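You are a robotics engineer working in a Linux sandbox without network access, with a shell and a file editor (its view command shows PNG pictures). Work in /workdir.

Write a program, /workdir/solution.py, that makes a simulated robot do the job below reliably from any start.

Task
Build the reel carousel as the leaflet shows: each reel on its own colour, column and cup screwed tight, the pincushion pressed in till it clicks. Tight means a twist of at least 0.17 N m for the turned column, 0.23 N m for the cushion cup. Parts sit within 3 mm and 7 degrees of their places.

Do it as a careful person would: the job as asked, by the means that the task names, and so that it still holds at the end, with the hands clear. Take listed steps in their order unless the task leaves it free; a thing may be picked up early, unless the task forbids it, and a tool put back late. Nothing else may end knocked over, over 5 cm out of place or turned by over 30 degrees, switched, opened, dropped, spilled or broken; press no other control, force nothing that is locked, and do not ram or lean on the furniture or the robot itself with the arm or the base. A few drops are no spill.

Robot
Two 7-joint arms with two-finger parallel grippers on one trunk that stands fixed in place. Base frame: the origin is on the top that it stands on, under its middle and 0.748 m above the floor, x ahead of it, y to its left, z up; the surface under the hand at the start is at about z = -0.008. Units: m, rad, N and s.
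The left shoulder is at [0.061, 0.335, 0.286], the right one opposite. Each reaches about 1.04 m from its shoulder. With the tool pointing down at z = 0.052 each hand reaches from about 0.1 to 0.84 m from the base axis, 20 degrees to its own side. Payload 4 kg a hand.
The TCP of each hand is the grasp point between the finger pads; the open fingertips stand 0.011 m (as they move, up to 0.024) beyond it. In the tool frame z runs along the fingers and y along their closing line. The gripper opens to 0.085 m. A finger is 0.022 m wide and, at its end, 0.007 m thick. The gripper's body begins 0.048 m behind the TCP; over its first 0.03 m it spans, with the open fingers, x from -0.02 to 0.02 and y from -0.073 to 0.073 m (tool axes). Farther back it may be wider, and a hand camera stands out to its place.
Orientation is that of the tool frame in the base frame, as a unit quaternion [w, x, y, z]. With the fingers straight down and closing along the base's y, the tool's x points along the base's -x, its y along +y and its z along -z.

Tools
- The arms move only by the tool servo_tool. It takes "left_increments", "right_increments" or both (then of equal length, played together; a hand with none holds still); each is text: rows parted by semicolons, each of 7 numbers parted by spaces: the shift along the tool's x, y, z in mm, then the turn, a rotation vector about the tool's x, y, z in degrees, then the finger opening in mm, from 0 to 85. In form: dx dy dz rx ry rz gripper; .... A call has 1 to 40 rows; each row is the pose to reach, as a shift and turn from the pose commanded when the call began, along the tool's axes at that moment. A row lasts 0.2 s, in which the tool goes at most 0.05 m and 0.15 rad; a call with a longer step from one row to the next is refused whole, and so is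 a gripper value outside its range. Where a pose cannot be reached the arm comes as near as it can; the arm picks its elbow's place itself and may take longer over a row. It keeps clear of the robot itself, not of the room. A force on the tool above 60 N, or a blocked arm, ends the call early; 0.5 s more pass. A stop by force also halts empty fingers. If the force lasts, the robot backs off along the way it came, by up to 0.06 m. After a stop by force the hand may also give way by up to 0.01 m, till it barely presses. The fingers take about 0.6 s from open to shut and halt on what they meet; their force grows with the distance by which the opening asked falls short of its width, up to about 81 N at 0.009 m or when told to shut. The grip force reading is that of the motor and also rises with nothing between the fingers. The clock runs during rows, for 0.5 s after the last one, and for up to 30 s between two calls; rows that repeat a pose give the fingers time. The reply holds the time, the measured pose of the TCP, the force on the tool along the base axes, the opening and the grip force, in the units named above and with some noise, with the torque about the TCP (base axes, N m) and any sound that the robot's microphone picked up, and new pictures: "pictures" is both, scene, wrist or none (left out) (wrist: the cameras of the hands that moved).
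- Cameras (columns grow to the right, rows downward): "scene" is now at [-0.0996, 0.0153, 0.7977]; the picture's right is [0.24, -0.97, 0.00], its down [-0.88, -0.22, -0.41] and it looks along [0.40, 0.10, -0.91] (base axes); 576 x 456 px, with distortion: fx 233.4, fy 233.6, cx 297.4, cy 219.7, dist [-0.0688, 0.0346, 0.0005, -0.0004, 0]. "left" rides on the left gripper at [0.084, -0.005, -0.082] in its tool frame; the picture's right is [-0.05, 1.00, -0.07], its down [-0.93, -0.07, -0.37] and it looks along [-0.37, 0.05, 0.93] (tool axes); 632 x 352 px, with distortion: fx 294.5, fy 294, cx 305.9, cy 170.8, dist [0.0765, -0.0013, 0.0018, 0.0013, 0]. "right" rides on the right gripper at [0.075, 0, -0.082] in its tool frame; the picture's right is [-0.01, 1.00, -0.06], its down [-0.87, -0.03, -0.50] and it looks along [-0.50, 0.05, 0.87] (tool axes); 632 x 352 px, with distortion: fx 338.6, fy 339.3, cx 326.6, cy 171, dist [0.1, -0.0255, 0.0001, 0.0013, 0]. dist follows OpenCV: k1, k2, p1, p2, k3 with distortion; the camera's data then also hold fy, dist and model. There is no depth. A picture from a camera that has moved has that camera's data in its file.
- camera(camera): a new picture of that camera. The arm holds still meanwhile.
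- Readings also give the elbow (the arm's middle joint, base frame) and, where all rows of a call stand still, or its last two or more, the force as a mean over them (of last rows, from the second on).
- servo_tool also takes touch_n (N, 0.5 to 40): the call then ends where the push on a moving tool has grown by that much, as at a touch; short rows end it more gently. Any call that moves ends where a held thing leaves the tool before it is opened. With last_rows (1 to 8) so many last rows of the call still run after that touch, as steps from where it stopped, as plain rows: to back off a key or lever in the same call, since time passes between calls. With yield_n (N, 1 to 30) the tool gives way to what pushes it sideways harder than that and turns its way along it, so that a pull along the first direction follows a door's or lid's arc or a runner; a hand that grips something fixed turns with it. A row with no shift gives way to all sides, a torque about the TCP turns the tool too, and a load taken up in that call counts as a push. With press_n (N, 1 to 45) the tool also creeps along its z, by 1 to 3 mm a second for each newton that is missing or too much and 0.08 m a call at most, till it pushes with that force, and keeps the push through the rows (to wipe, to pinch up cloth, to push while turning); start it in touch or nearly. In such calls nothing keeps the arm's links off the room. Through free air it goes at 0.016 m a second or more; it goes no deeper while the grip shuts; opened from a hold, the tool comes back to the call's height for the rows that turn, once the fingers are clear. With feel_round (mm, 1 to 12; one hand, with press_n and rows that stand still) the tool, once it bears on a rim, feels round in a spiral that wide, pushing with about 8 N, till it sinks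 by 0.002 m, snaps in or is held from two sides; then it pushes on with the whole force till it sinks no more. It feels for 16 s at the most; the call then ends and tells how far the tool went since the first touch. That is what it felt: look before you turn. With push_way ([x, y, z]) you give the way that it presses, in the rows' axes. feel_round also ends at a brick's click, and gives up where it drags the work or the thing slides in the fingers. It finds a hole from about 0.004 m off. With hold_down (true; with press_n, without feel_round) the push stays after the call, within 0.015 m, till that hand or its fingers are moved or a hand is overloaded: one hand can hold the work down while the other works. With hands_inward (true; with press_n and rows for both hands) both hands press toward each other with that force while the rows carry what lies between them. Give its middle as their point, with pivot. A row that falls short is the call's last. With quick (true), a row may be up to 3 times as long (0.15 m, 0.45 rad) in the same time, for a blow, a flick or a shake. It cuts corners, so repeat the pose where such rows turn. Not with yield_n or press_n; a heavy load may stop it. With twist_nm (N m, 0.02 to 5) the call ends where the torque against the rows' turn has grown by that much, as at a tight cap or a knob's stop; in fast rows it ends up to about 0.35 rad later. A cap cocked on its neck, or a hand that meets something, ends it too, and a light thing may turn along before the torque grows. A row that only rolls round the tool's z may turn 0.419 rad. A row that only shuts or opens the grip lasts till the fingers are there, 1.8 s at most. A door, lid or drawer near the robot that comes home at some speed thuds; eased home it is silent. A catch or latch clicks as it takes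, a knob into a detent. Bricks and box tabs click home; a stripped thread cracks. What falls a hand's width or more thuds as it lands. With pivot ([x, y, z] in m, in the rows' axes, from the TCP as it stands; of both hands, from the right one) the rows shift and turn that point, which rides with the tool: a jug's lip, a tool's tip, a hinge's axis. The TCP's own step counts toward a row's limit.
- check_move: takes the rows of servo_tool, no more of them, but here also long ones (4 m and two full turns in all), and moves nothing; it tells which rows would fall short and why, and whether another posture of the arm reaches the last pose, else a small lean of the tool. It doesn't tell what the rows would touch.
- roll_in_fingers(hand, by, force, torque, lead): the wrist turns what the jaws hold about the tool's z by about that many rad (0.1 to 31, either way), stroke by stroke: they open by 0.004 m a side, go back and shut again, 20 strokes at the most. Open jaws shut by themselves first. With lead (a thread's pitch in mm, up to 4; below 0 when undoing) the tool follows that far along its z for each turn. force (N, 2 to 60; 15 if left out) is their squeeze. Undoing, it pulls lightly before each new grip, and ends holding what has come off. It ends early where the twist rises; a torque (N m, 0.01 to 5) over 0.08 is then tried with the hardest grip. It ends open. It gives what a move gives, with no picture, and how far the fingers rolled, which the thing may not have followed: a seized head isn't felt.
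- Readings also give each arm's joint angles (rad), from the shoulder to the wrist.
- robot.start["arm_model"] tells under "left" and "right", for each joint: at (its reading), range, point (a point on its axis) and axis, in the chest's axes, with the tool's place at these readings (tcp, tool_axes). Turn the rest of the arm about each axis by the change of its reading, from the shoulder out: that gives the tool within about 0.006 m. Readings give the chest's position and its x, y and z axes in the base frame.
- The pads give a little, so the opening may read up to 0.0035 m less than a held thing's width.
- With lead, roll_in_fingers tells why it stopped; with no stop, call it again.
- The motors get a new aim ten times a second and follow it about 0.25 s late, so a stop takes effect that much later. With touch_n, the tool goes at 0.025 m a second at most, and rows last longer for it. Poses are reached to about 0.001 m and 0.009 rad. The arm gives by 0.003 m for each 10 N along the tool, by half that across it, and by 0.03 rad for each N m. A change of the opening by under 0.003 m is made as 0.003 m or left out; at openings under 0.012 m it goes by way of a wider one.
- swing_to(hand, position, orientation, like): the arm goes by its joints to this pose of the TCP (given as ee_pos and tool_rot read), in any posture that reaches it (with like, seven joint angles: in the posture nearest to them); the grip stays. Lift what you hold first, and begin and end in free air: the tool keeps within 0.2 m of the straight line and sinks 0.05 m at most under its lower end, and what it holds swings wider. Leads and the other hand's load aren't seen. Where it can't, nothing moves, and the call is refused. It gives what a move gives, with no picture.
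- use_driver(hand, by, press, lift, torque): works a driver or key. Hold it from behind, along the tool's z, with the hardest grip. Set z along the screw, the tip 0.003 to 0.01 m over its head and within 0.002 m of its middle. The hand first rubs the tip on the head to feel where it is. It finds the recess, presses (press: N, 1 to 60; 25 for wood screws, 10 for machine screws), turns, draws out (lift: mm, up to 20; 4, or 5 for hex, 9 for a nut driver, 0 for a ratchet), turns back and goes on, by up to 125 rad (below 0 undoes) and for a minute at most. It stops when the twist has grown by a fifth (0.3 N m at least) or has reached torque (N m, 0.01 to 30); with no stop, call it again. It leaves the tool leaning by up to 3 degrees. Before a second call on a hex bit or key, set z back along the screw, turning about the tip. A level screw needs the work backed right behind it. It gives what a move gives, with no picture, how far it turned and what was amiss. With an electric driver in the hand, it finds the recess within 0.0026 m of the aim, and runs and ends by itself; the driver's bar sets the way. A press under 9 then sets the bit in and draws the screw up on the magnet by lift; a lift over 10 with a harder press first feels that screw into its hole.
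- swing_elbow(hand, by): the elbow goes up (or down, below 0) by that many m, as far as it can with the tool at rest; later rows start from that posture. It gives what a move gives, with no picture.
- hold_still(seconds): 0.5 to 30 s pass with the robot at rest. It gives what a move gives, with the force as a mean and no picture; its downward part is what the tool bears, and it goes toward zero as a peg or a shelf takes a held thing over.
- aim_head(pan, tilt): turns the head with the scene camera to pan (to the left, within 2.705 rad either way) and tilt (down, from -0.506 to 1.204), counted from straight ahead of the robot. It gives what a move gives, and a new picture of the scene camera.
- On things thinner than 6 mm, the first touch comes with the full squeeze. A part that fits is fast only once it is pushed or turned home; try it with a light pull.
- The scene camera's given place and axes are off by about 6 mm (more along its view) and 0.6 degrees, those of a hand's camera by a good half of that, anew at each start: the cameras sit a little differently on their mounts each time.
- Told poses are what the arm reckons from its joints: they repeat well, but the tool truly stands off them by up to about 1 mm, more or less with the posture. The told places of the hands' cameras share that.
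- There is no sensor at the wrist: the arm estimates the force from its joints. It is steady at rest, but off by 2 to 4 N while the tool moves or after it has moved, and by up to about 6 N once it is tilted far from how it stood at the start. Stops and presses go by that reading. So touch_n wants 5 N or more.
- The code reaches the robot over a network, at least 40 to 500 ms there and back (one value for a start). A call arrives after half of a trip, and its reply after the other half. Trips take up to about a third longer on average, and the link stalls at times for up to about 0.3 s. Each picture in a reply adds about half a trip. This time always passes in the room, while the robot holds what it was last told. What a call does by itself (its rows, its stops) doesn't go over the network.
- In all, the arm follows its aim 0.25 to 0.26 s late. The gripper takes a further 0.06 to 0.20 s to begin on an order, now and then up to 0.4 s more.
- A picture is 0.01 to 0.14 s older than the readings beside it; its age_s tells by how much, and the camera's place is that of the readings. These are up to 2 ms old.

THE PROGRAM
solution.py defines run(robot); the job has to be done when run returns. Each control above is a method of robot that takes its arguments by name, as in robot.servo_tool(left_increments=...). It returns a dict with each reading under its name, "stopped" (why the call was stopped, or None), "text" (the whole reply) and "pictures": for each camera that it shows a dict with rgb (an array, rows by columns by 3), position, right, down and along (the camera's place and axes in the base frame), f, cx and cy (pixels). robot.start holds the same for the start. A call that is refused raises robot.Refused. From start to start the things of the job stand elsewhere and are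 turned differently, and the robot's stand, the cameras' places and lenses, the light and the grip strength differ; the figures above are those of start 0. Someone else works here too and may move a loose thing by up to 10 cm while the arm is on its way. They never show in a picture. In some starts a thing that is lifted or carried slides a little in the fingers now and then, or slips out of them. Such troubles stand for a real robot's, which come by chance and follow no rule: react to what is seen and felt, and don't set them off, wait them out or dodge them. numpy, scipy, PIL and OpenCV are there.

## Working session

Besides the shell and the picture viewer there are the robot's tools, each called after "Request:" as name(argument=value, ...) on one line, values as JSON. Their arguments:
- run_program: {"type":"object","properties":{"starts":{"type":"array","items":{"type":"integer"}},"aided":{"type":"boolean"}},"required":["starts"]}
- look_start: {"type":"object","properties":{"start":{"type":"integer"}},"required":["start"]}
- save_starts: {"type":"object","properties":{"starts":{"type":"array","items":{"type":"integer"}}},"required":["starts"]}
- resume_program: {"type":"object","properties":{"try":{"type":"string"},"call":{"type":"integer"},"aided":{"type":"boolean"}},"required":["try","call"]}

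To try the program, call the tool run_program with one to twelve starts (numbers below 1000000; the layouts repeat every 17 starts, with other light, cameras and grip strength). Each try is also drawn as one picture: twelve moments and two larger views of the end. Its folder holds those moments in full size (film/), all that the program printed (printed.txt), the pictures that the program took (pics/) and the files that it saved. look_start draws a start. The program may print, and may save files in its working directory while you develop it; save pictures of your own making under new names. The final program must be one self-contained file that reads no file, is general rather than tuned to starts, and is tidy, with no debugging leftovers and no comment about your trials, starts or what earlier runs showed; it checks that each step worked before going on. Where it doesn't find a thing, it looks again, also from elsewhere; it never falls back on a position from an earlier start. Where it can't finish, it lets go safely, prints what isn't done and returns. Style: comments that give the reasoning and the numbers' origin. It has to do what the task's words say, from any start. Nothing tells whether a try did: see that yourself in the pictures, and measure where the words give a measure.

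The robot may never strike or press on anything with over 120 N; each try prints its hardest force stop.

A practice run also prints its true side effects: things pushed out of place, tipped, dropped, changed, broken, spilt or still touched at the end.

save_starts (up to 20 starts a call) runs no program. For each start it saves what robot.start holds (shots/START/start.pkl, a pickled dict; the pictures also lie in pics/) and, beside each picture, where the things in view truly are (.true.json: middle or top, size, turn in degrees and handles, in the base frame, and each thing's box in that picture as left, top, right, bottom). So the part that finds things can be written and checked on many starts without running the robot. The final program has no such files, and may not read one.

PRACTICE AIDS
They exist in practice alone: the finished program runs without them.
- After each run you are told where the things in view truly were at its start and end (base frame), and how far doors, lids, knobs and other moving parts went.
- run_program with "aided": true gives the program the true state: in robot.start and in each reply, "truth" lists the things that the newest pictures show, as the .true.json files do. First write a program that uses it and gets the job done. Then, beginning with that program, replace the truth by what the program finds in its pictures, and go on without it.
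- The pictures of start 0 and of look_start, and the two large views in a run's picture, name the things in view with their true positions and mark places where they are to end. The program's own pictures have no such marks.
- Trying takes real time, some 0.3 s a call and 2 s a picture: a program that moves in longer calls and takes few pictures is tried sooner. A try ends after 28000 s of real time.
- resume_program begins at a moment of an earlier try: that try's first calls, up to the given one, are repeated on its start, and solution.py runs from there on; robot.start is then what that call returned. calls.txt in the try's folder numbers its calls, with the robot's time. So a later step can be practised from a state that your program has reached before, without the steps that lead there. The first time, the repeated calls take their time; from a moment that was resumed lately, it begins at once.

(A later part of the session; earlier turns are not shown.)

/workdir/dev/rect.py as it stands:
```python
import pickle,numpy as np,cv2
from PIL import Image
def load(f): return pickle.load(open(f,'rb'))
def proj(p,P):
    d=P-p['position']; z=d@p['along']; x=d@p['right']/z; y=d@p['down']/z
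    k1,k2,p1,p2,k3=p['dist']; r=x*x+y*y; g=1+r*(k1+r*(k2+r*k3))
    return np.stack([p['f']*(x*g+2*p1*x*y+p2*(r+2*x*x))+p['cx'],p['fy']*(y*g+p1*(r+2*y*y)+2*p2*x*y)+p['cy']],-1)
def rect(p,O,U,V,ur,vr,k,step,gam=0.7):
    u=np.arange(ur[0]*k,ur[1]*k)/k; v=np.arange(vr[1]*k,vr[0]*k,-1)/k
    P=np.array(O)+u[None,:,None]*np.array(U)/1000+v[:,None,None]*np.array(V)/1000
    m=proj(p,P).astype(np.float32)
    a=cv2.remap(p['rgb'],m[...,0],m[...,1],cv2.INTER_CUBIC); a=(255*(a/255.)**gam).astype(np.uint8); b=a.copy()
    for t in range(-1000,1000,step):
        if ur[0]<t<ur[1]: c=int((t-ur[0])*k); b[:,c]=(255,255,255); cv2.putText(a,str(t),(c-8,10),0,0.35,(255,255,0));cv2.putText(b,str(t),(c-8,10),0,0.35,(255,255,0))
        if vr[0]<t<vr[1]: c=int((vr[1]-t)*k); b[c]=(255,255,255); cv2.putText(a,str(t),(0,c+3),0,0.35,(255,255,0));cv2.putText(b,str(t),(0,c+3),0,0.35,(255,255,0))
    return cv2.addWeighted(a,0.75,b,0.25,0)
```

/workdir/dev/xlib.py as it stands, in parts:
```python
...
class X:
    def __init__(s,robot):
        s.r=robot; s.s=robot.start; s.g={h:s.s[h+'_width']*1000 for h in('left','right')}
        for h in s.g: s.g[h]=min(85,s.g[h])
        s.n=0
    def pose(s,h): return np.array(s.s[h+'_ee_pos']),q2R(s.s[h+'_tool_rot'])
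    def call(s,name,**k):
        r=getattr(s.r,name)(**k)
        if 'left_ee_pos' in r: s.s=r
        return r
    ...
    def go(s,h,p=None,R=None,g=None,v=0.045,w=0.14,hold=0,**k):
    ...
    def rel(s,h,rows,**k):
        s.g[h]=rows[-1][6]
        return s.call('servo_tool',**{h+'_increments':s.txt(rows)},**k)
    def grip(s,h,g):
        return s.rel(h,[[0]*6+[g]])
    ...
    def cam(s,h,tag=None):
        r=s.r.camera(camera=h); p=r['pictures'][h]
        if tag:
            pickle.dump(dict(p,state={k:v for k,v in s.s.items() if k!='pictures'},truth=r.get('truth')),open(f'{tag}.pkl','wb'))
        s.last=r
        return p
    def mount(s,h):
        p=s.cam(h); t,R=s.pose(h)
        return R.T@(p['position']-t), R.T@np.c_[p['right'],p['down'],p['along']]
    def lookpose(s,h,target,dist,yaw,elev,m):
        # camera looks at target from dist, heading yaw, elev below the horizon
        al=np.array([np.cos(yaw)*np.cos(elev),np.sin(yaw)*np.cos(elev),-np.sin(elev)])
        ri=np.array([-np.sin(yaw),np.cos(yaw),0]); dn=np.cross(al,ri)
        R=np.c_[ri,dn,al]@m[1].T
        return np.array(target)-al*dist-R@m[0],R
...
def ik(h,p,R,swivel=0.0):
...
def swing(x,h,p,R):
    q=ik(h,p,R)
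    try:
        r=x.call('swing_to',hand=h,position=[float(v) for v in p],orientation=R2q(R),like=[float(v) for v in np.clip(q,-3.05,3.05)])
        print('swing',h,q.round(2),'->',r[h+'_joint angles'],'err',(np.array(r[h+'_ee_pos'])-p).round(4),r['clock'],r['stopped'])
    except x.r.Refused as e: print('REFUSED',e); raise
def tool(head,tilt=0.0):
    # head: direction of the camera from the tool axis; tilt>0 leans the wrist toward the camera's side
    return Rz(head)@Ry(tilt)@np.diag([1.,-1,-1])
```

View /workdir/dev/a.png

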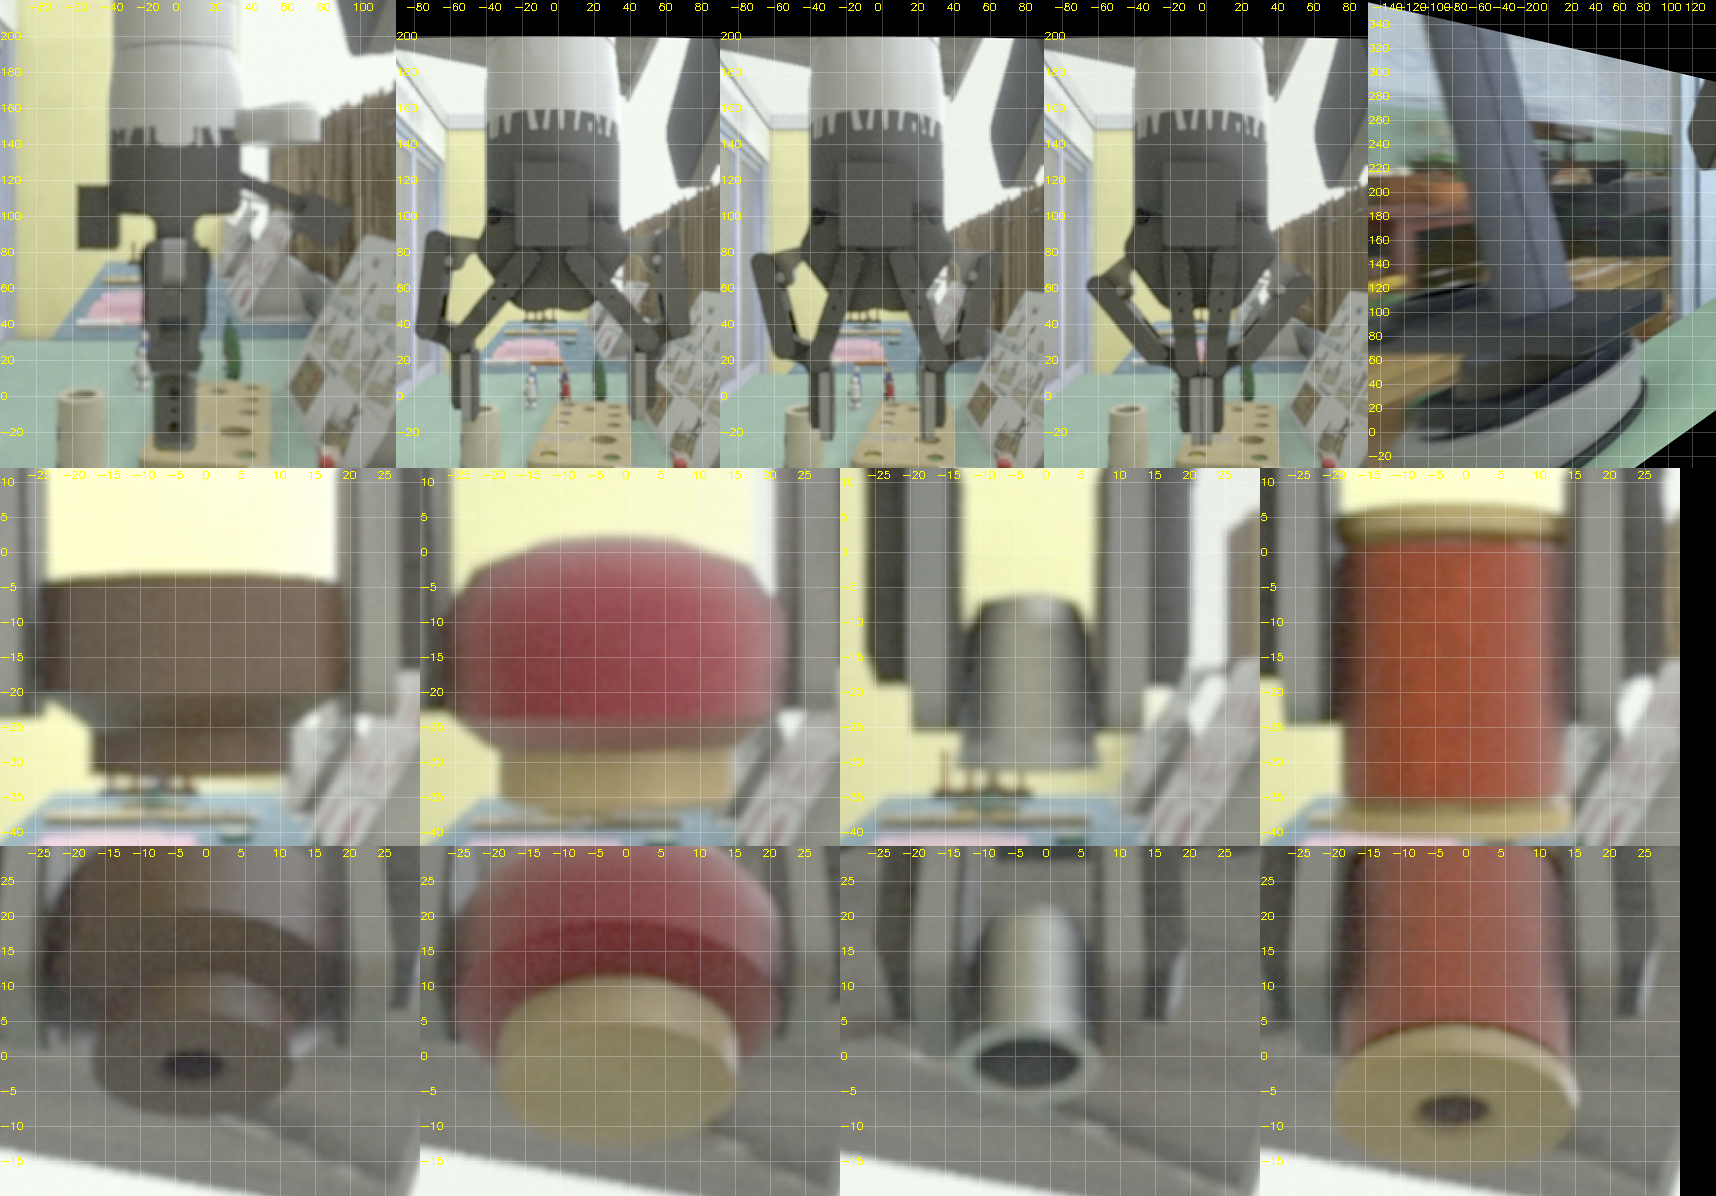

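```bash
cd /workdir && cat >> dev/xlib.py <<'E'
def extra(r):
    keys=('clock','left_','right_','chest','head pan','left joints','right joints')
    return ' | '.join(l for l in r['text'].split('\n') if not l.startswith(keys))
def tru(x,names,h='scene'):
    r=x.r.camera(camera=h)
    for t in r['truth']:
        if any(n in t['name'] for n in names): print('   TRUTH',t['name'],t['centre'],t['yaw'],t['tilt'],t['foot_top_z'])
def sh(x,h,tag=''):
    r=x.s; R=x.pose(h)[1]
    print(tag,'t',r['clock'],'p',r[h+'_ee_pos'],'hd %.3f'%np.arctan2(R[1,0],R[0,0]),'F',r[h+'_force'],'M',r[h+'_moment'],'w',r[h+'_width'],'gf',r[h+'_grip_force'],extra(r)[:330])
E
cat > dev/x3.py <<'E'
def run(robot):
    x=X(robot); h='left'
    mr=x.mount('right')
    a=np.radians(-69); u=np.array([np.cos(a),np.sin(a),0]); c=np.array([0.479,0.539,0.009])
    G=c+u*(0.056-0.0655)
    R=tool(a+np.pi,-np.pi/4); p=G-0.012*R[:,2]
    print(ik(h,p,R))
    swing(x,h,p+[0,0,0.12],R); x.go(h,p+[0,0,0.04],R,g=50); x.cam(h,'colpre');x.go(h,p,R,touch_n=8); sh(x,h,'down')
    x.grip(h,20); sh(x,h,'grip')
    x.go(h,p+[0,0,0.12],R); x.cam(h,'colheld'); tru(x,['column'],h)
    R2=tool(a+np.pi,np.pi/4); G2=np.array([0.46,0.45,-0.008+0.056]); p2=G2-0.012*R2[:,2]
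    x.go(h,p2+[0,0,0.08],R2,hold=1); print(x.s['left_joint angles'],ik(h,p2,R2)); tru(x,['column'],h)
    x.go(h,p2+[0,0,0.008],R2);x.go(h,p2-[0,0,0.005],R2,touch_n=5);sh(x,h,'set')
    x.grip(h,50); x.go(h,p2-0.06*R2[:,2],R2); x.go(h,p2-0.06*R2[:,2]+[0,0,0.12],R2); tru(x,['column'],h)
    T=np.array([0.46,0.45,0.1]);R3=tool(0.5)
    x.go(h,T+[0,0,0.07],R3,hold=1); x.cam(h,'colstand'); x.go(h,T,R3,touch_n=8); x.grip(h,22); sh(x,h,'regrip')
    x.go(h,T+[0,0,0.12],R3); x.go(h,[0.384,0.059,0.2],tool(np.pi/2),hold=1); x.cam(h,'colheld2')
    p,R=x.lookpose('right',[0.384,0.059,0.15],0.23,np.pi/2,0,mr); swing(x,'right',p+[0,0,0.1],R); x.go('right',p,R,hold=1); x.cam('right','col_side')
    x.go('right',p+[0,0,0.1],R)
    p,R=x.lookpose('right',[0.384,0.059,0.04],0.24,np.pi/2,0.4,mr);x.go('right',p,R,hold=1); x.cam('right','base_side')
    x.go(h,[0.384,0.059,0.14],tool(np.pi/2),hold=1);x.cam(h,'colover');sh(x,h)
    x.go(h,[0.384,0.059,0.115],tool(np.pi/2),touch_n=5);sh(x,h,'touch'); tru(x,['column','base'],'right')
    x.rel(h,[[0]*6+[22]]*5,press_n=8);sh(x,h,'press')
    for i in range(3):
        x.rel(h,[[0,0,0,0,0,10*(k+1),22] for k in range(6)],press_n=8);sh(x,h,'turn')
    tru(x,['column','base'],'right')
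E
cat dev/xlib.py dev/x3.py > solution.py
```

```text
(no output)
```

Request:
run_program(starts=[17], aided=true)

```text
start 17: the program ran to its end; ended at 62 s after 39 calls; force stops 0; side effects: rc column is still touched; picture: runs/005_start17/film.png
truly, at the start (base frame, m): carousel base middle [0.384, 0.059, 0.01], turned -83.0 degrees; red cotton reel middle [0.265, -0.079, 0.014], turned 67.0 degrees; reel dowel middle [0.206, 0.407, 0.032], turned -113.0 degrees; blue cotton reel middle [0.174, -0.12, 0.014], turned -153.0 degrees; reel dowel middle [0.226, 0.37, 0.032], turned -7.0 degrees; green cotton reel middle [0.321, -0.308, 0.014], turned -72.0 degrees; reel dowel middle [0.246, 0.333, 0.032], turned -71.0 degrees; white cotton reel middle [0.189, 0.028, 0.014], turned 20.0 degrees; reel dowel middle [0.266, 0.296, 0.032], turned -102.0 degrees; purple cotton reel middle [0.491, -0.233, 0.014], turned -168.0 degrees; reel dowel middle [0.286, 0.258, 0.032], turned 143.0 degrees; black cotton reel middle [0.445, -0.099, 0.014], turned 172.0 degrees; thimble shelf middle [0.427, 0.296, 0.003], turned 33.0 degrees; steel thimble middle [0.276, -0.164, 0.004], turned -11.0 degrees; steel thimble middle [0.333, -0.18, 0.004], turned 47.0 degrees; turned column middle [0.479, 0.539, 0.009], turned -69.0 degrees
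truly, at the end (base frame, m): carousel base middle [0.384, 0.059, 0.01], turned -83.0 degrees; reel dowel middle [0.186, 0.445, 0.032], turned 144.0 degrees; red cotton reel middle [0.265, -0.079, 0.014], turned 67.0 degrees; reel dowel middle [0.206, 0.407, 0.032], turned -113.0 degrees; blue cotton reel middle [0.174, -0.12, 0.014], turned -153.0 degrees; reel dowel middle [0.226, 0.37, 0.032], turned -7.0 degrees; green cotton reel middle [0.321, -0.308, 0.014], turned -72.0 degrees; reel dowel middle [0.246, 0.333, 0.032], turned -71.0 degrees; white cotton reel middle [0.189, 0.028, 0.014], turned 20.0 degrees; reel dowel middle [0.266, 0.296, 0.032], turned -102.0 degrees; purple cotton reel middle [0.491, -0.233, 0.014], turned -168.0 degrees; reel dowel middle [0.286, 0.258, 0.032], turned 143.0 degrees; black cotton reel middle [0.445, -0.099, 0.014], turned 172.0 degrees; thimble shelf middle [0.427, 0.296, 0.003], turned 33.0 degrees; steel thimble middle [0.276, -0.164, 0.004], turned -11.0 degrees; steel thimble middle [0.333, -0.18, 0.004], turned 47.0 degrees
.32, 0.44] w 0.0504 gf 0.0 
grip t 10.6 p [0.4777, 0.5403, 0.0174] hd 1.938 F [1.1, 1.5, -0.2] M [0.09, 0.33, 0.46] w 0.0283 gf 30.1 
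   TRUTH turned column [0.48, 0.538, 0.129] -70.0 91 [0.109, 0.15]
[-1.124, 0.7, -0.667, 1.789, -0.143, 0.878, -1.267] [-8.06454646e-01  8.69612220e-01 -2.27034621e-18  1.81495530e+00
 -8.32420823e-01  1.04529455e+00 -4.79725041e-01]
   TRUTH turned column [0.465, 0.462, 0.138] 111.0 16 [0.07, 0.207]
set t 19.3 p [0.4604, 0.4523, 0.1211] hd 1.907 F [1.4, -0.6, 0.4] M [0.07, 0.12, -0.32] w 0.0283 gf 30.3 the left forearm leant on something, up to 13 N | stops so far: 2 | stopped in row 1 (left hand): the force on the tool changed by as much as was asked; the commanded pose now lies on the row's line, as far along as the tool got
   TRUTH turned column [0.46, 0.461, 0.057] 110.0 0 [-0.008, 0.123]
regrip t 31.2 p [0.4608, 0.4496, 0.1127] hd 0.503 F [1.5, 1.1, 2.3] M [-0.05, 0.28, 0.0] w 0.0333 gf 29.2 hardest press of base, trunk or arm so far: 39 N | stops so far: 4
swing right [-0.07  0.37 -0.    2.2  -1.29  1.29 -0.57] -> [-0.075, 0.37, -0.005, 2.199, -1.278, 1.293, -0.581] err [0.0002 0.0004 0.0003] 45.3 None
 t 51.9 p [0.3849, 0.058, 0.1477] hd 1.568 F [-2.2, 0.8, 17.9] M [0.11, 0.24, 0.12] w 0.0335 gf 29.6 hardest press of base, trunk or arm so far: 39 N | stops so far: 4
touch t 53.2 p [0.3846, 0.0582, 0.1477] hd 1.568 F [-0.8, 1.3, 2.0] M [-0.1, -0.01, 0.16] w 0.0335 gf 30.5 hardest press of base, trunk or arm so far: 39 N | stops so far: 4 | stopped in row 1 (left hand): the force on the tool changed by as much as was asked; the commanded pose now lies on the row's line, as far along as the tool got
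   TRUTH carousel base [0.384, 0.059, 0.01] -83.0 0 [-0.008, 0.027]
press t 55.2 p [0.3847, 0.0581, 0.1477] hd 1.568 F [-1.4, 1.8, 7.1] M [-0.01, 0.08, 0.16] w 0.0335 gf 30.5 hardest press of base, trunk or arm so far: 39 N | stops so far: 4
turn t 57.5 p [0.3859, 0.0586, 0.1476] hd 0.526 F [0.1, 2.0, 10.1] M [-0.12, -0.02, 0.01] w 0.0335 gf 30.0 hardest press of base, trunk or arm so far: 39 N | stops so far: 4
turn t 59.8 p [0.3856, 0.0565, 0.1478] hd -0.526 F [0.5, -2.8, 6.7] M [-0.11, -0.03, -0.09] w 0.0335 gf 29.9 hardest press of base, trunk or arm so far: 39 N | stops so far: 4
turn t 62.0 p [0.3832, 0.0555, 0.1479] hd -1.574 F [-2.0, -3.9, 10.0] M [-0.05, 0.53, 0.1] w 0.0335 gf 29.8 hardest press of base, trunk or arm so far: 39 N | stops so far: 4
   TRUTH carousel base [0.384, 0.059, 0.01] -83.0 0 [-0.008, 0.027]
```

```bash
cd /workdir && python3 - <<'E'
import sys; sys.path.insert(0,'dev')
from rect import *
R='runs/005_start17/'
p=load(R+'col_side.pkl'); a=rect(p,p['state']['left_ee_pos'],[1,0,0],[0,0,1],(-35,35),(-130,20),5,5,0.6)
R='runs/003_start0/'
p=load(R+'col1.5.pkl'); t=np.radians(-69); b=rect(p,[0.479,0.539,0.009],[-np.sin(t),np.cos(t),0],[np.cos(t),np.sin(t),0],(-30,30),(-75,75),5,5,0.6)
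p=load(R+'base1.5.pkl'); t=np.radians(-83); c=rect(p,[0.384,0.059,0.013],[-np.sin(t),np.cos(t),0],[np.cos(t),np.sin(t),0],(-30,30),(-40,110),5,5,0.8)
p=load(R+'shelf1.5.pkl'); t=np.radians(33); d=rect(p,[0.427,0.296,0.015],[-np.sin(t),np.cos(t),0],[np.cos(t),np.sin(t),0],(-30,30),(-75,75),5,5,0.8)
R='runs/005_start17/'
p=load(R+'base_side.pkl'); e=rect(p,[0.384,0.059,-0.008],[1,0,0],[0,0,1],(-15,105),(-50,100),5,5,0.8)
Image.fromarray(np.hstack([a,b,c,d,e])).save('dev/a.png')
E
```

```text
(no output)
```

View /workdir/dev/a.png

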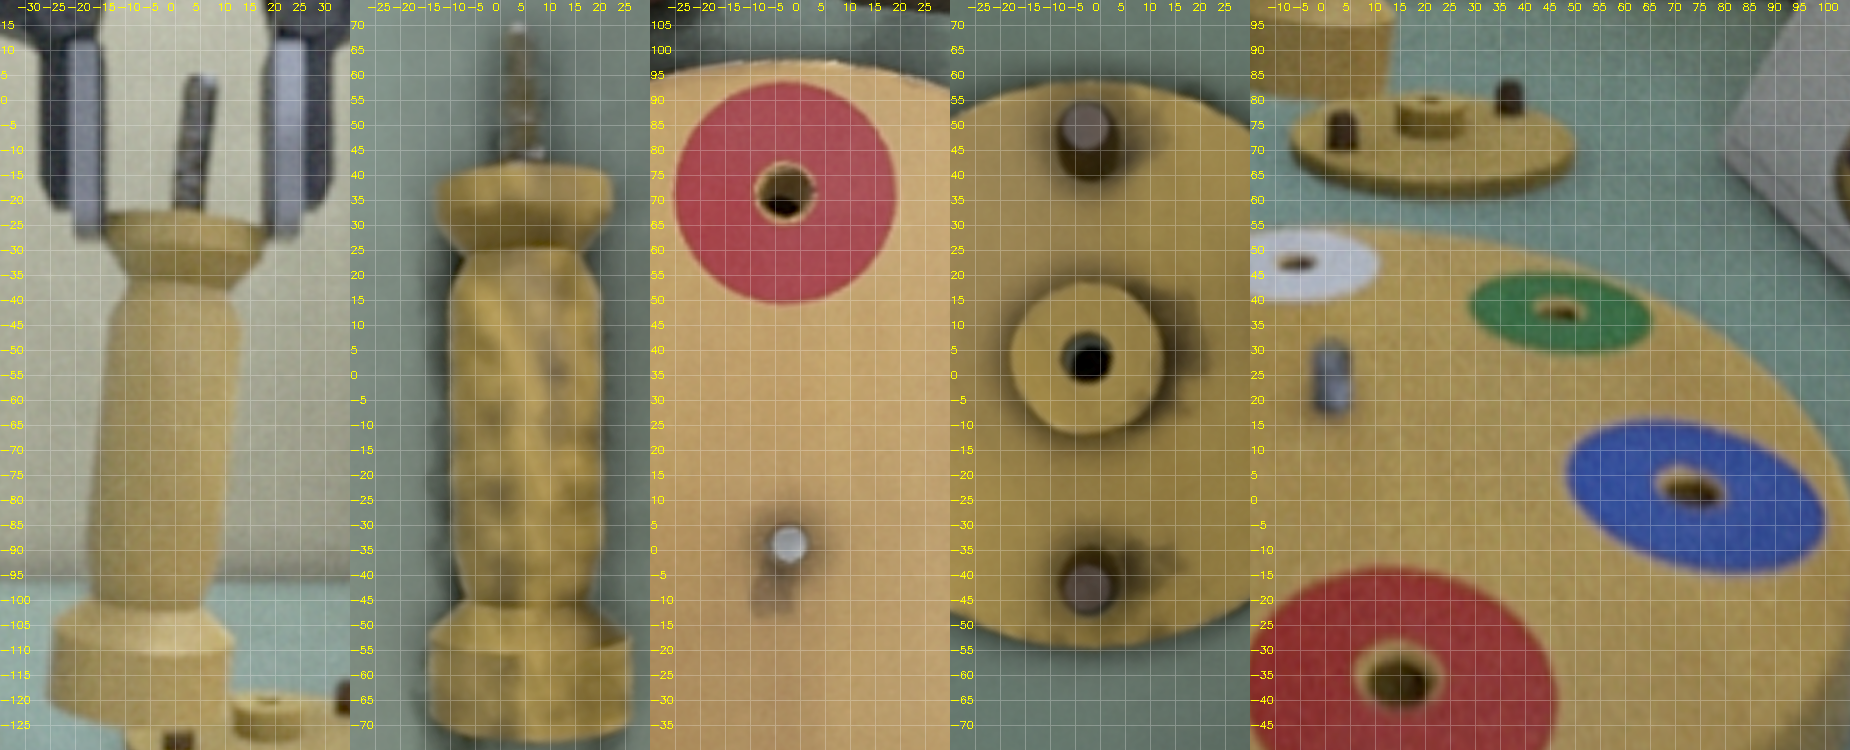

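```bash
cd /workdir && cat > dev/x3.py <<'E'
def run(robot):
    x=X(robot); h='left'
    mr=x.mount('right')
    a=np.radians(-69); u=np.array([np.cos(a),np.sin(a),0]); c=np.array([0.479,0.539,0.009])
    G=c+u*(0.056-0.0655)
    R=tool(a+np.pi,-np.pi/4); p=G-0.010*R[:,2]
    swing(x,h,p+[0,0,0.12],R); x.go(h,p+[0,0,0.04],R,g=50); x.go(h,p,R,touch_n=8); 
    x.grip(h,20)
    x.go(h,p+[0,0,0.12],R)
    R2=tool(0,np.pi/4); G2=np.array([0.40,0.45,-0.008+0.056]); p2=G2-0.010*R2[:,2]
    swing(x,h,p2+[0,0,0.1],R2); tru(x,['column'],h)
    x.go(h,p2+[0,0,0.008],R2);x.go(h,p2-[0,0,0.005],R2,touch_n=5);sh(x,h,'set')
    x.grip(h,50); x.go(h,p2-0.06*R2[:,2],R2); x.go(h,p2-0.06*R2[:,2]+[0,0,0.12],R2)
    T=np.array([0.40,0.45,0.095]);R3=tool(0.)
    x.go(h,T+[0,0,0.07],R3,hold=1); x.cam(h,'colstand')
    t=[t for t in x.last['truth'] if 'column' in t['name']][0]; print(t); T[:2]=t['centre'][:2]
    x.go(h,T+[0,0,0.04],R3);x.go(h,T,R3,touch_n=8); x.grip(h,22); sh(x,h,'regrip')
    x.go(h,T+[0,0,0.12],R3); swing(x,h,np.array([0.384,0.059,0.2]),tool(np.pi/2)); x.cam(h,'colheld2')
    p,R=x.lookpose('right',[0.384,0.059,0.06],0.26,np.pi/2,0.4,mr);swing(x,'right',p,R)
    x.go(h,[0.384,0.059,0.14],tool(np.pi/2),hold=1);x.cam(h,'colover');sh(x,h);x.cam('right','colover_side')
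    x.go(h,[0.384,0.059,0.115],tool(np.pi/2),touch_n=5);sh(x,h,'touch'); tru(x,['column','base'],'right')
    x.rel(h,[[0]*6+[22]]*5,press_n=8);sh(x,h,'press')
    for i in range(3):
        x.rel(h,[[0,0,0,0,0,10*(k+1),22] for k in range(6)],press_n=8);sh(x,h,'turn')
    tru(x,['column','base'],'right')
    for i in range(6):
        x.call('roll_in_fingers',hand=h,by=6.28,force=25,torque=0.2,lead=2);sh(x,h,'roll');tru(x,['column','base'],'right')
E
cat dev/xlib.py dev/x3.py > solution.py
```

```text
(no output)
```

Request:
run_program(starts=[17], aided=true)

```text
start 17: the program crashed; ended at 30 s after 15 calls; force stops 0; side effects: none; picture: runs/006_start17/film.png
truly, at the start (base frame, m): carousel base middle [0.384, 0.059, 0.01], turned -83.0 degrees; red cotton reel middle [0.265, -0.079, 0.014], turned 67.0 degrees; reel dowel middle [0.206, 0.407, 0.032], turned -113.0 degrees; blue cotton reel middle [0.174, -0.12, 0.014], turned -153.0 degrees; reel dowel middle [0.226, 0.37, 0.032], turned -7.0 degrees; green cotton reel middle [0.321, -0.308, 0.014], turned -72.0 degrees; reel dowel middle [0.246, 0.333, 0.032], turned -71.0 degrees; white cotton reel middle [0.189, 0.028, 0.014], turned 20.0 degrees; reel dowel middle [0.266, 0.296, 0.032], turned -102.0 degrees; purple cotton reel middle [0.491, -0.233, 0.014], turned -168.0 degrees; reel dowel middle [0.286, 0.258, 0.032], turned 143.0 degrees; black cotton reel middle [0.445, -0.099, 0.014], turned 172.0 degrees; thimble shelf middle [0.427, 0.296, 0.003], turned 33.0 degrees; steel thimble middle [0.276, -0.164, 0.004], turned -11.0 degrees; steel thimble middle [0.333, -0.18, 0.004], turned 47.0 degrees; turned column middle [0.479, 0.539, 0.009], turned -69.0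 degrees
truly, at the end (base frame, m): carousel base middle [0.384, 0.059, 0.01], turned -83.0 degrees; reel dowel middle [0.186, 0.445, 0.032], turned 144.0 degrees; red cotton reel middle [0.265, -0.079, 0.014], turned 67.0 degrees; reel dowel middle [0.206, 0.407, 0.032], turned -113.0 degrees; blue cotton reel middle [0.174, -0.12, 0.014], turned -153.0 degrees; reel dowel middle [0.226, 0.37, 0.032], turned -7.0 degrees; green cotton reel middle [0.321, -0.308, 0.014], turned -72.0 degrees; reel dowel middle [0.246, 0.333, 0.032], turned -71.0 degrees; white cotton reel middle [0.189, 0.028, 0.014], turned 20.0 degrees; reel dowel middle [0.266, 0.296, 0.032], turned -102.0 degrees; purple cotton reel middle [0.491, -0.233, 0.014], turned -168.0 degrees; reel dowel middle [0.286, 0.258, 0.032], turned 143.0 degrees; black cotton reel middle [0.445, -0.099, 0.014], turned 172.0 degrees; thimble shelf middle [0.427, 0.296, 0.003], turned 33.0 degrees; steel thimble middle [0.276, -0.164, 0.004], turned -11.0 degrees; steel thimble middle [0.333, -0.18, 0.004], turned 47.0 degrees
swing left [-0.01  0.76 -0.    1.66  0.8   1.19 -2.41] -> [-0.014, 0.756, 0.007, 1.665, 0.792, 1.185, -2.407] err [ 0.0003 -0.0003 -0.0002] 5.1 None
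swing left [-0.21  0.87  0.    1.32  0.15  1.72  0.17] -> [-0.211, 0.873, 0.0, 1.318, 0.15, 1.724, 0.176] err [ 0.     -0.0003  0.0001] 20.7 None
   TRUTH turned column [0.4, 0.451, 0.158] 0.0 2 [0.092, 0.225]
set t 23.8 p [0.4072, 0.4505, 0.0544] hd 0.009 F [-0.7, -0.7, -0.8] M [0.17, 0.15, -0.01] w 0.0283 gf 30.3 stopped in row 1 (left hand): the force on the tool changed by as much as was asked; the commanded pose now lies on the row's line, as far along as the tool got
Traceback (most recent call last):
  File "solution.py", line 113, in run
    t=[t for t in x.last['truth'] if 'column' in t['name']][0]; print(t); T[:2]=t['centre'][:2]
      ~~~~~~~~~~~~~~~~~~~~~~~~~~~~~~~~~~~~~~~~~~~~~~~~~~~~~^^^
IndexError: list index out of range
```

```bash
cd /workdir; head -24 runs/006_start17/printed.txt | cut -c1-330
```

```text
swing left [-0.01  0.76 -0.    1.66  0.8   1.19 -2.41] -> [-0.014, 0.756, 0.007, 1.665, 0.792, 1.185, -2.407] err [ 0.0003 -0.0003 -0.0002] 5.1 None
swing left [-0.21  0.87  0.    1.32  0.15  1.72  0.17] -> [-0.211, 0.873, 0.0, 1.318, 0.15, 1.724, 0.176] err [ 0.     -0.0003  0.0001] 20.7 None
   TRUTH turned column [0.4, 0.451, 0.158] 0.0 2 [0.092, 0.225]
set t 23.8 p [0.4072, 0.4505, 0.0544] hd 0.009 F [-0.7, -0.7, -0.8] M [0.17, 0.15, -0.01] w 0.0283 gf 30.3 stopped in row 1 (left hand): the force on the tool changed by as much as was asked; the commanded pose now lies on the row's line, as far along as the tool got
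Traceback (most recent call last):
  File "solution.py", line 113, in run
    t=[t for t in x.last['truth'] if 'column' in t['name']][0]; print(t); T[:2]=t['centre'][:2]
      ~~~~~~~~~~~~~~~~~~~~~~~~~~~~~~~~~~~~~~~~~~~~~~~~~~~~~^^^
IndexError: list index out of range
```

```bash
cd /workdir && cat > dev/x3.py <<'E'
def run(robot):
    x=X(robot); h='left'
    x.call('hold_still',seconds=0.5); x.g={'left':50,'right':85}
    mr=x.mount('right')
    T=np.array([0.40,0.451,0.095]);R3=tool(0.)
    x.go(h,T+[0,0,0.04],R3);x.go(h,T,R3,touch_n=8); x.grip(h,22); sh(x,h,'regrip')
    x.go(h,T+[0,0,0.12],R3); swing(x,h,np.array([0.384,0.059,0.2]),tool(np.pi/2)); x.cam(h,'colheld2')
    p,R=x.lookpose('right',[0.384,0.059,0.06],0.22,np.pi/2,0.1,mr);swing(x,'right',p+[0,0,0.1],R);x.go('right',p+[0,0,0.02],R)
    x.go(h,[0.384,0.059,0.14],tool(np.pi/2),hold=1);x.cam(h,'colover');sh(x,h);x.cam('right','colover_side')
    x.go(h,[0.384,0.059,0.115],tool(np.pi/2),touch_n=5);sh(x,h,'touch'); tru(x,['column','base'],'right')
    x.rel(h,[[0]*6+[22]]*5,press_n=8);sh(x,h,'press')
    for i in range(3):
        x.rel(h,[[0,0,0,0,0,10*(k+1),22] for k in range(6)],press_n=8);sh(x,h,'turn')
    tru(x,['column','base'],'right')
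    for i in range(6):
        x.call('roll_in_fingers',hand=h,by=6.28,force=25,torque=0.2,lead=2);sh(x,h,'roll');tru(x,['column','base'],'right')
E
python3 - <<'E'
s=open('/workdir/dev/xlib.py').read()
s=s.replace("s.r=robot; s.s=robot.start;","s.r=robot; s.s=robot.start if 'left_width' in robot.start else robot.hold_still(seconds=0.5);")
open('/workdir/dev/xlib.py','w').write(s)
E
cat dev/xlib.py dev/x3.py > solution.py
```

```text
(no output)
```

Request:
resume_program(try="006_start17", call=15, aided=true)

```text
start 17: the program ran to its end; ended at 217 s after 32 calls; force stops 0; side effects: the hand isn't clear of rc column; picture: runs/007_start17/film.png
truly, at the start (base frame, m): carousel base middle [0.384, 0.059, 0.01], turned -83.0 degrees; red cotton reel middle [0.265, -0.079, 0.014], turned 67.0 degrees; reel dowel middle [0.206, 0.407, 0.032], turned -113.0 degrees; blue cotton reel middle [0.174, -0.12, 0.014], turned -153.0 degrees; reel dowel middle [0.226, 0.37, 0.032], turned -7.0 degrees; green cotton reel middle [0.321, -0.308, 0.014], turned -72.0 degrees; reel dowel middle [0.246, 0.333, 0.032], turned -71.0 degrees; white cotton reel middle [0.189, 0.028, 0.014], turned 20.0 degrees; reel dowel middle [0.266, 0.296, 0.032], turned -102.0 degrees; purple cotton reel middle [0.491, -0.233, 0.014], turned -168.0 degrees; reel dowel middle [0.286, 0.258, 0.032], turned 143.0 degrees; black cotton reel middle [0.445, -0.099, 0.014], turned 172.0 degrees; thimble shelf middle [0.427, 0.296, 0.003], turned 33.0 degrees; steel thimble middle [0.276, -0.164, 0.004], turned -11.0 degrees; steel thimble middle [0.333, -0.18, 0.004], turned 47.0 degrees; turned column middle [0.479, 0.539, 0.009], turned -69.0 degrees
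truly, at the end (base frame, m): carousel base middle [0.389, 0.057, 0.01], turned -110.0 degrees; reel dowel middle [0.186, 0.445, 0.032], turned 144.0 degrees; red cotton reel middle [0.265, -0.079, 0.014], turned 67.0 degrees; reel dowel middle [0.206, 0.407, 0.032], turned -113.0 degrees; blue cotton reel middle [0.174, -0.12, 0.014], turned -153.0 degrees; reel dowel middle [0.226, 0.37, 0.032], turned -7.0 degrees; green cotton reel middle [0.321, -0.308, 0.014], turned -72.0 degrees; reel dowel middle [0.246, 0.333, 0.032], turned -71.0 degrees; white cotton reel middle [0.189, 0.028, 0.014], turned 20.0 degrees; reel dowel middle [0.266, 0.296, 0.032], turned -102.0 degrees; reel dowel middle [0.286, 0.258, 0.032], turned 143.0 degrees; black cotton reel middle [0.445, -0.099, 0.014], turned 172.0 degrees; thimble shelf middle [0.427, 0.296, 0.003], turned 33.0 degrees; steel thimble middle [0.276, -0.164, 0.004], turned -11.0 degrees; steel thimble middle [0.333, -0.18, 0.004], turned 47.0 degrees; turned column middle [0.389, 0.057, 0.08], turned 115.0 degrees
    2.25 -1.38  1.12 -0.41] -> [-0.002, 0.504, -0.019, 2.253, -1.368, 1.117, -0.412] err [-0.0004 -0.0001  0.0005] 55.1 None
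 t 57.6 p [0.3838, 0.0599, 0.1391] hd 1.564 F [-0.1, 1.0, 2.1] M [-0.02, 0.05, 0.05] w 0.0335 gf 30.6 
touch t 59.7 p [0.3848, 0.0589, 0.1311] hd 1.574 F [0.0, 0.1, 0.8] M [0.03, 0.06, 0.13] w 0.0335 gf 30.6 stopped in row 1 (left hand): the force on the tool changed by as much as was asked; the commanded pose now lies on the row's line, as far along as the tool got
   TRUTH carousel base [0.384, 0.059, 0.01] -83.0 0 [-0.008, 0.027]
press t 61.6 p [0.385, 0.0586, 0.131] hd 1.574 F [-1.0, 1.0, 6.5] M [0.11, 0.18, 0.13] w 0.0335 gf 30.6 
turn t 63.9 p [0.3838, 0.0575, 0.1311] hd 0.522 F [-2.9, -2.0, 9.4] M [0.08, 0.16, 0.07] w 0.0335 gf 30.7 
turn t 66.1 p [0.3838, 0.0587, 0.1235] hd -0.526 F [-2.3, 0.4, 0.0] M [0.16, -0.08, 0.06] w 0.0335 gf 31.0 
turn t 68.4 p [0.3848, 0.0594, 0.1229] hd -1.565 F [-1.7, 2.6, 6.7] M [-0.09, -0.17, 0.15] w 0.0335 gf 30.3 
   TRUTH carousel base [0.386, 0.058, 0.01] -83.0 0 [-0.008, 0.027]
roll t 103.3 p [0.3854, 0.0583, 0.1222] hd -1.557 F [2.2, -0.8, 2.5] M [0.16, 0.28, 0.02] w 0.0499 gf 0.0 fingers rolled: 6.283 | strokes: 4
   TRUTH carousel base [0.386, 0.059, 0.01] -82.0 0 [-0.008, 0.027]
roll t 137.6 p [0.3866, 0.0585, 0.1216] hd -1.557 F [0.5, -0.2, 0.4] M [0.11, 0.13, 0.09] w 0.0499 gf 0.0 fingers rolled: 6.283 | strokes: 4
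   TRUTH carousel base [0.388, 0.059, 0.01] -83.0 0 [-0.008, 0.027]
roll t 172.7 p [0.387, 0.0584, 0.1231] hd -1.554 F [-0.6, -1.2, 0.7] M [0.23, 0.03, 0.0] w 0.0491 gf 0.0 fingers rolled: 6.283 | strokes: 4
   TRUTH carousel base [0.388, 0.06, 0.01] -82.0 0 [-0.008, 0.027]
roll t 191.4 p [0.3883, 0.0576, 0.1234] hd -2.999 F [0.3, 1.4, -1.9] M [-0.05, 0.04, -0.01] w 0.0499 gf 0.1 fingers rolled: 2.356 | strokes: 3 | stopped: the twist at the wrist rose to the torque asked for
   TRUTH carousel base [0.39, 0.058, 0.01] -95.0 0 [-0.008, 0.027]
roll t 204.1 p [0.3891, 0.0571, 0.1237] hd -3.120 F [0.8, 1.0, 0.5] M [-0.16, 0.1, 0.01] w 0.0491 gf 0.0 fingers rolled: 0.035 | strokes: 2 | stopped: the twist at the wrist rose to the torque asked for
   TRUTH carousel base [0.39, 0.057, 0.01] -103.0 0 [-0.008, 0.027]
roll t 216.5 p [0.389, 0.0573, 0.1235] hd 3.044 F [0.9, -1.4, -0.6] M [0.23, 0.06, 0.24] w 0.0491 gf 0.1 fingers rolled: 0.035 | strokes: 2 | stopped: the twist at the wrist rose to the torque asked for
   TRUTH carousel base [0.389, 0.057, 0.01] -110.0 0 [-0.008, 0.027]
```

```bash
cd /workdir; head -20 runs/007*/printed.txt | cut -c1-330
```

```text
regrip t 35.9 p [0.3991, 0.4514, 0.0953] hd 0.000 F [1.0, 0.4, 1.9] M [0.0, 0.13, 0.2] w 0.0335 gf 30.3 
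swing left [ 0.7   0.38  0.    1.75  0.    1.01 -2.27] -> [0.726, 0.379, 0.049, 1.751, -0.028, 1.014, -2.239] err [-0.0001 -0.0001  0.0002] 45.7 None
swing right [ 0.02  0.51 -0.    2.25 -1.38  1.12 -0.41] -> [-0.002, 0.504, -0.019, 2.253, -1.368, 1.117, -0.412] err [-0.0004 -0.0001  0.0005] 55.1 None
 t 57.6 p [0.3838, 0.0599, 0.1391] hd 1.564 F [-0.1, 1.0, 2.1] M [-0.02, 0.05, 0.05] w 0.0335 gf 30.6 
touch t 59.7 p [0.3848, 0.0589, 0.1311] hd 1.574 F [0.0, 0.1, 0.8] M [0.03, 0.06, 0.13] w 0.0335 gf 30.6 stopped in row 1 (left hand): the force on the tool changed by as much as was asked; the commanded pose now lies on the row's line, as far along as the tool got
   TRUTH carousel base [0.384, 0.059, 0.01] -83.0 0 [-0.008, 0.027]
press t 61.6 p [0.385, 0.0586, 0.131] hd 1.574 F [-1.0, 1.0, 6.5] M [0.11, 0.18, 0.13] w 0.0335 gf 30.6 
turn t 63.9 p [0.3838, 0.0575, 0.1311] hd 0.522 F [-2.9, -2.0, 9.4] M [0.08, 0.16, 0.07] w 0.0335 gf 30.7 
turn t 66.1 p [0.3838, 0.0587, 0.1235] hd -0.526 F [-2.3, 0.4, 0.0] M [0.16, -0.08, 0.06] w 0.0335 gf 31.0 
turn t 68.4 p [0.3848, 0.0594, 0.1229] hd -1.565 F [-1.7, 2.6, 6.7] M [-0.09, -0.17, 0.15] w 0.0335 gf 30.3 
   TRUTH carousel base [0.386, 0.058, 0.01] -83.0 0 [-0.008, 0.027]
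roll t 103.3 p [0.3854, 0.0583, 0.1222] hd -1.557 F [2.2, -0.8, 2.5] M [0.16, 0.28, 0.02] w 0.0499 gf 0.0 fingers rolled: 6.283 | strokes: 4
   TRUTH carousel base [0.386, 0.059, 0.01] -82.0 0 [-0.008, 0.027]
roll t 137.6 p [0.3866, 0.0585, 0.1216] hd -1.557 F [0.5, -0.2, 0.4] M [0.11, 0.13, 0.09] w 0.0499 gf 0.0 fingers rolled: 6.283 | strokes: 4
   TRUTH carousel base [0.388, 0.059, 0.01] -83.0 0 [-0.008, 0.027]
roll t 172.7 p [0.387, 0.0584, 0.1231] hd -1.554 F [-0.6, -1.2, 0.7] M [0.23, 0.03, 0.0] w 0.0491 gf 0.0 fingers rolled: 6.283 | strokes: 4
   TRUTH carousel base [0.388, 0.06, 0.01] -82.0 0 [-0.008, 0.027]
roll t 191.4 p [0.3883, 0.0576, 0.1234] hd -2.999 F [0.3, 1.4, -1.9] M [-0.05, 0.04, -0.01] w 0.0499 gf 0.1 fingers rolled: 2.356 | strokes: 3 | stopped: the twist at the wrist rose to the torque asked for
   TRUTH carousel base [0.39, 0.058, 0.01] -95.0 0 [-0.008, 0.027]
roll t 204.1 p [0.3891, 0.0571, 0.1237] hd -3.120 F [0.8, 1.0, 0.5] M [-0.16, 0.1, 0.01] w 0.0491 gf 0.0 fingers rolled: 0.035 | strokes: 2 | stopped: the twist at the wrist rose to the torque asked for
```

```bash
cd /workdir && tail -3 runs/007*/calls.txt; cat >> dev/xlib.py <<'E'
def pick(x,h,p,R,go,gc,up=0.1):
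    p=np.array(p); x.go(h,[p[0],p[1],0.2],R,g=go); x.go(h,p+[0,0,0.03],R); x.go(h,p,R,touch_n=10); x.grip(h,gc); sh(x,h,'pick'); x.go(h,p+[0,0,up],R)
def put(x,h,p,R,tag,forces=(10,),over=0.03,z=0.2):
    p=np.array(p); x.go(h,[p[0],p[1],z],R); x.go(h,p+[0,0,over],R,hold=1); x.go(h,p+[0,0,over],R); x.cam(h,tag+'_over'); x.go(h,p,R,touch_n=6); sh(x,h,tag+' touch')
    way=[float(v) for v in R.T@[0,0,-1]]
    x.rel(h,[[0]*6+[x.g[h]]]*3,press_n=forces[0],feel_round=4,push_way=way); sh(x,h,tag+' feel')
    for f in forces[1:]:
        x.rel(h,[[0]*6+[x.g[h]]]*6,press_n=f,push_way=way); sh(x,h,tag+f' press{f}')
E
sed -i 's/extra(r)\[:330\]/extra(r).replace("the force on the tool changed by as much as was asked; the commanded pose now lies on the row'"'"'s line, as far along as the tool got","TOUCH")[:330]/' dev/xlib.py
cat > dev/x4.py <<'E'
def run(robot):
    x=X(robot); h='left'
    x.call('hold_still',seconds=0.5); x.g={'left':50,'right':85}
    p,R=x.pose(h); x.go(h,p+[0,0,0.12],R)
    p,R=x.pose('right'); x.go('right',p+[0,-0.05,0.15],R); x.go('right',[0.35,-0.25,0.22],tool(-1.0))
    B=np.array([0.389,0.057,0])
    x.go(h,[0.35,0.3,0.24],tool(1.2)); x.go(h,[0.3,0.33,0.2],tool(0,0.45))
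    R=tool(0,0.45); pick(x,h,np.array([0.246,0.333,0.054])-0.012*R[:,2],R,25,2,0.13)
    R=tool(1.0,0.45); put(x,h,np.array([0.4129,0.1226,0.054])-0.012*R[:,2],R,'dowelT',(10,20,30,40))
    x.grip(h,25); p,_=x.pose(h); x.go(h,p+[0,0,0.14],R); x.go(h,[0.43,0.35,0.22],tool(0.5))
    h='right'; R=tool(0.5); x.go(h,[0.25,0,0.25],R); pick(x,h,[0.286,0.258,0.066],R,25,2,0.13)
    x.go(h,[0.25,0,0.2],tool(-1)); R=tool(-1.7); put(x,h,[0.3651,-0.0086,0.066],R,'dowel',(10,20,30,40))
    p,_=x.pose(h); x.go(h,p+[0,0,0.002],R,hold=3); sh(x,h,'pull'); x.go(h,p,R)
    x.grip(h,25); x.go(h,p+[0,0,0.14],R); tru(x,['dowel','base'],h)
    pick(x,h,[0.265,-0.079,0.035],R,46,28,0.13); put(x,h,[0.3651,-0.0086,0.058],R,'reel',over=0.06)
    x.grip(h,44); p,_=x.pose(h); x.go(h,p+[0,0,0.14],R); tru(x,['red cotton'],h); x.go(h,[0.38,-0.2,0.22],tool(-0.5))
    h='left'; R=tool(np.radians(33)); pick(x,h,[0.427,0.296,0.026],R,44,22,0.2)
    R=tool(np.radians(70)); put(x,h,B+[0,0,0.152],R,'shelf',over=0.04,z=0.23)
    x.grip(h,44); x.go(h,B+[0,0,0.25],R); tru(x,['shelf'],h); x.go(h,[0.43,0.35,0.25],R)
    h='right'; R=tool(-0.5); pick(x,h,[0.382,-0.164,0.02],R,58,38,0.22)
    x.go(h,[0.38,-0.1,0.24],tool(1.5));R=tool(2.8); put(x,h,B+[0,0,0.17],R,'cup',over=0.02,z=0.24)
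    for i in range(5):
        x.rel(h,[[0,0,0,0,0,10*(k+1),38] for k in range(6)],press_n=8,twist_nm=0.25);sh(x,h,'turn')
    tru(x,['cup','shelf'],h)
E
cat dev/xlib.py dev/x4.py > solution.py
```

```text
45 204.3 s camera
46 216.5 s roll_in_fingers
47 216.7 s camera
```

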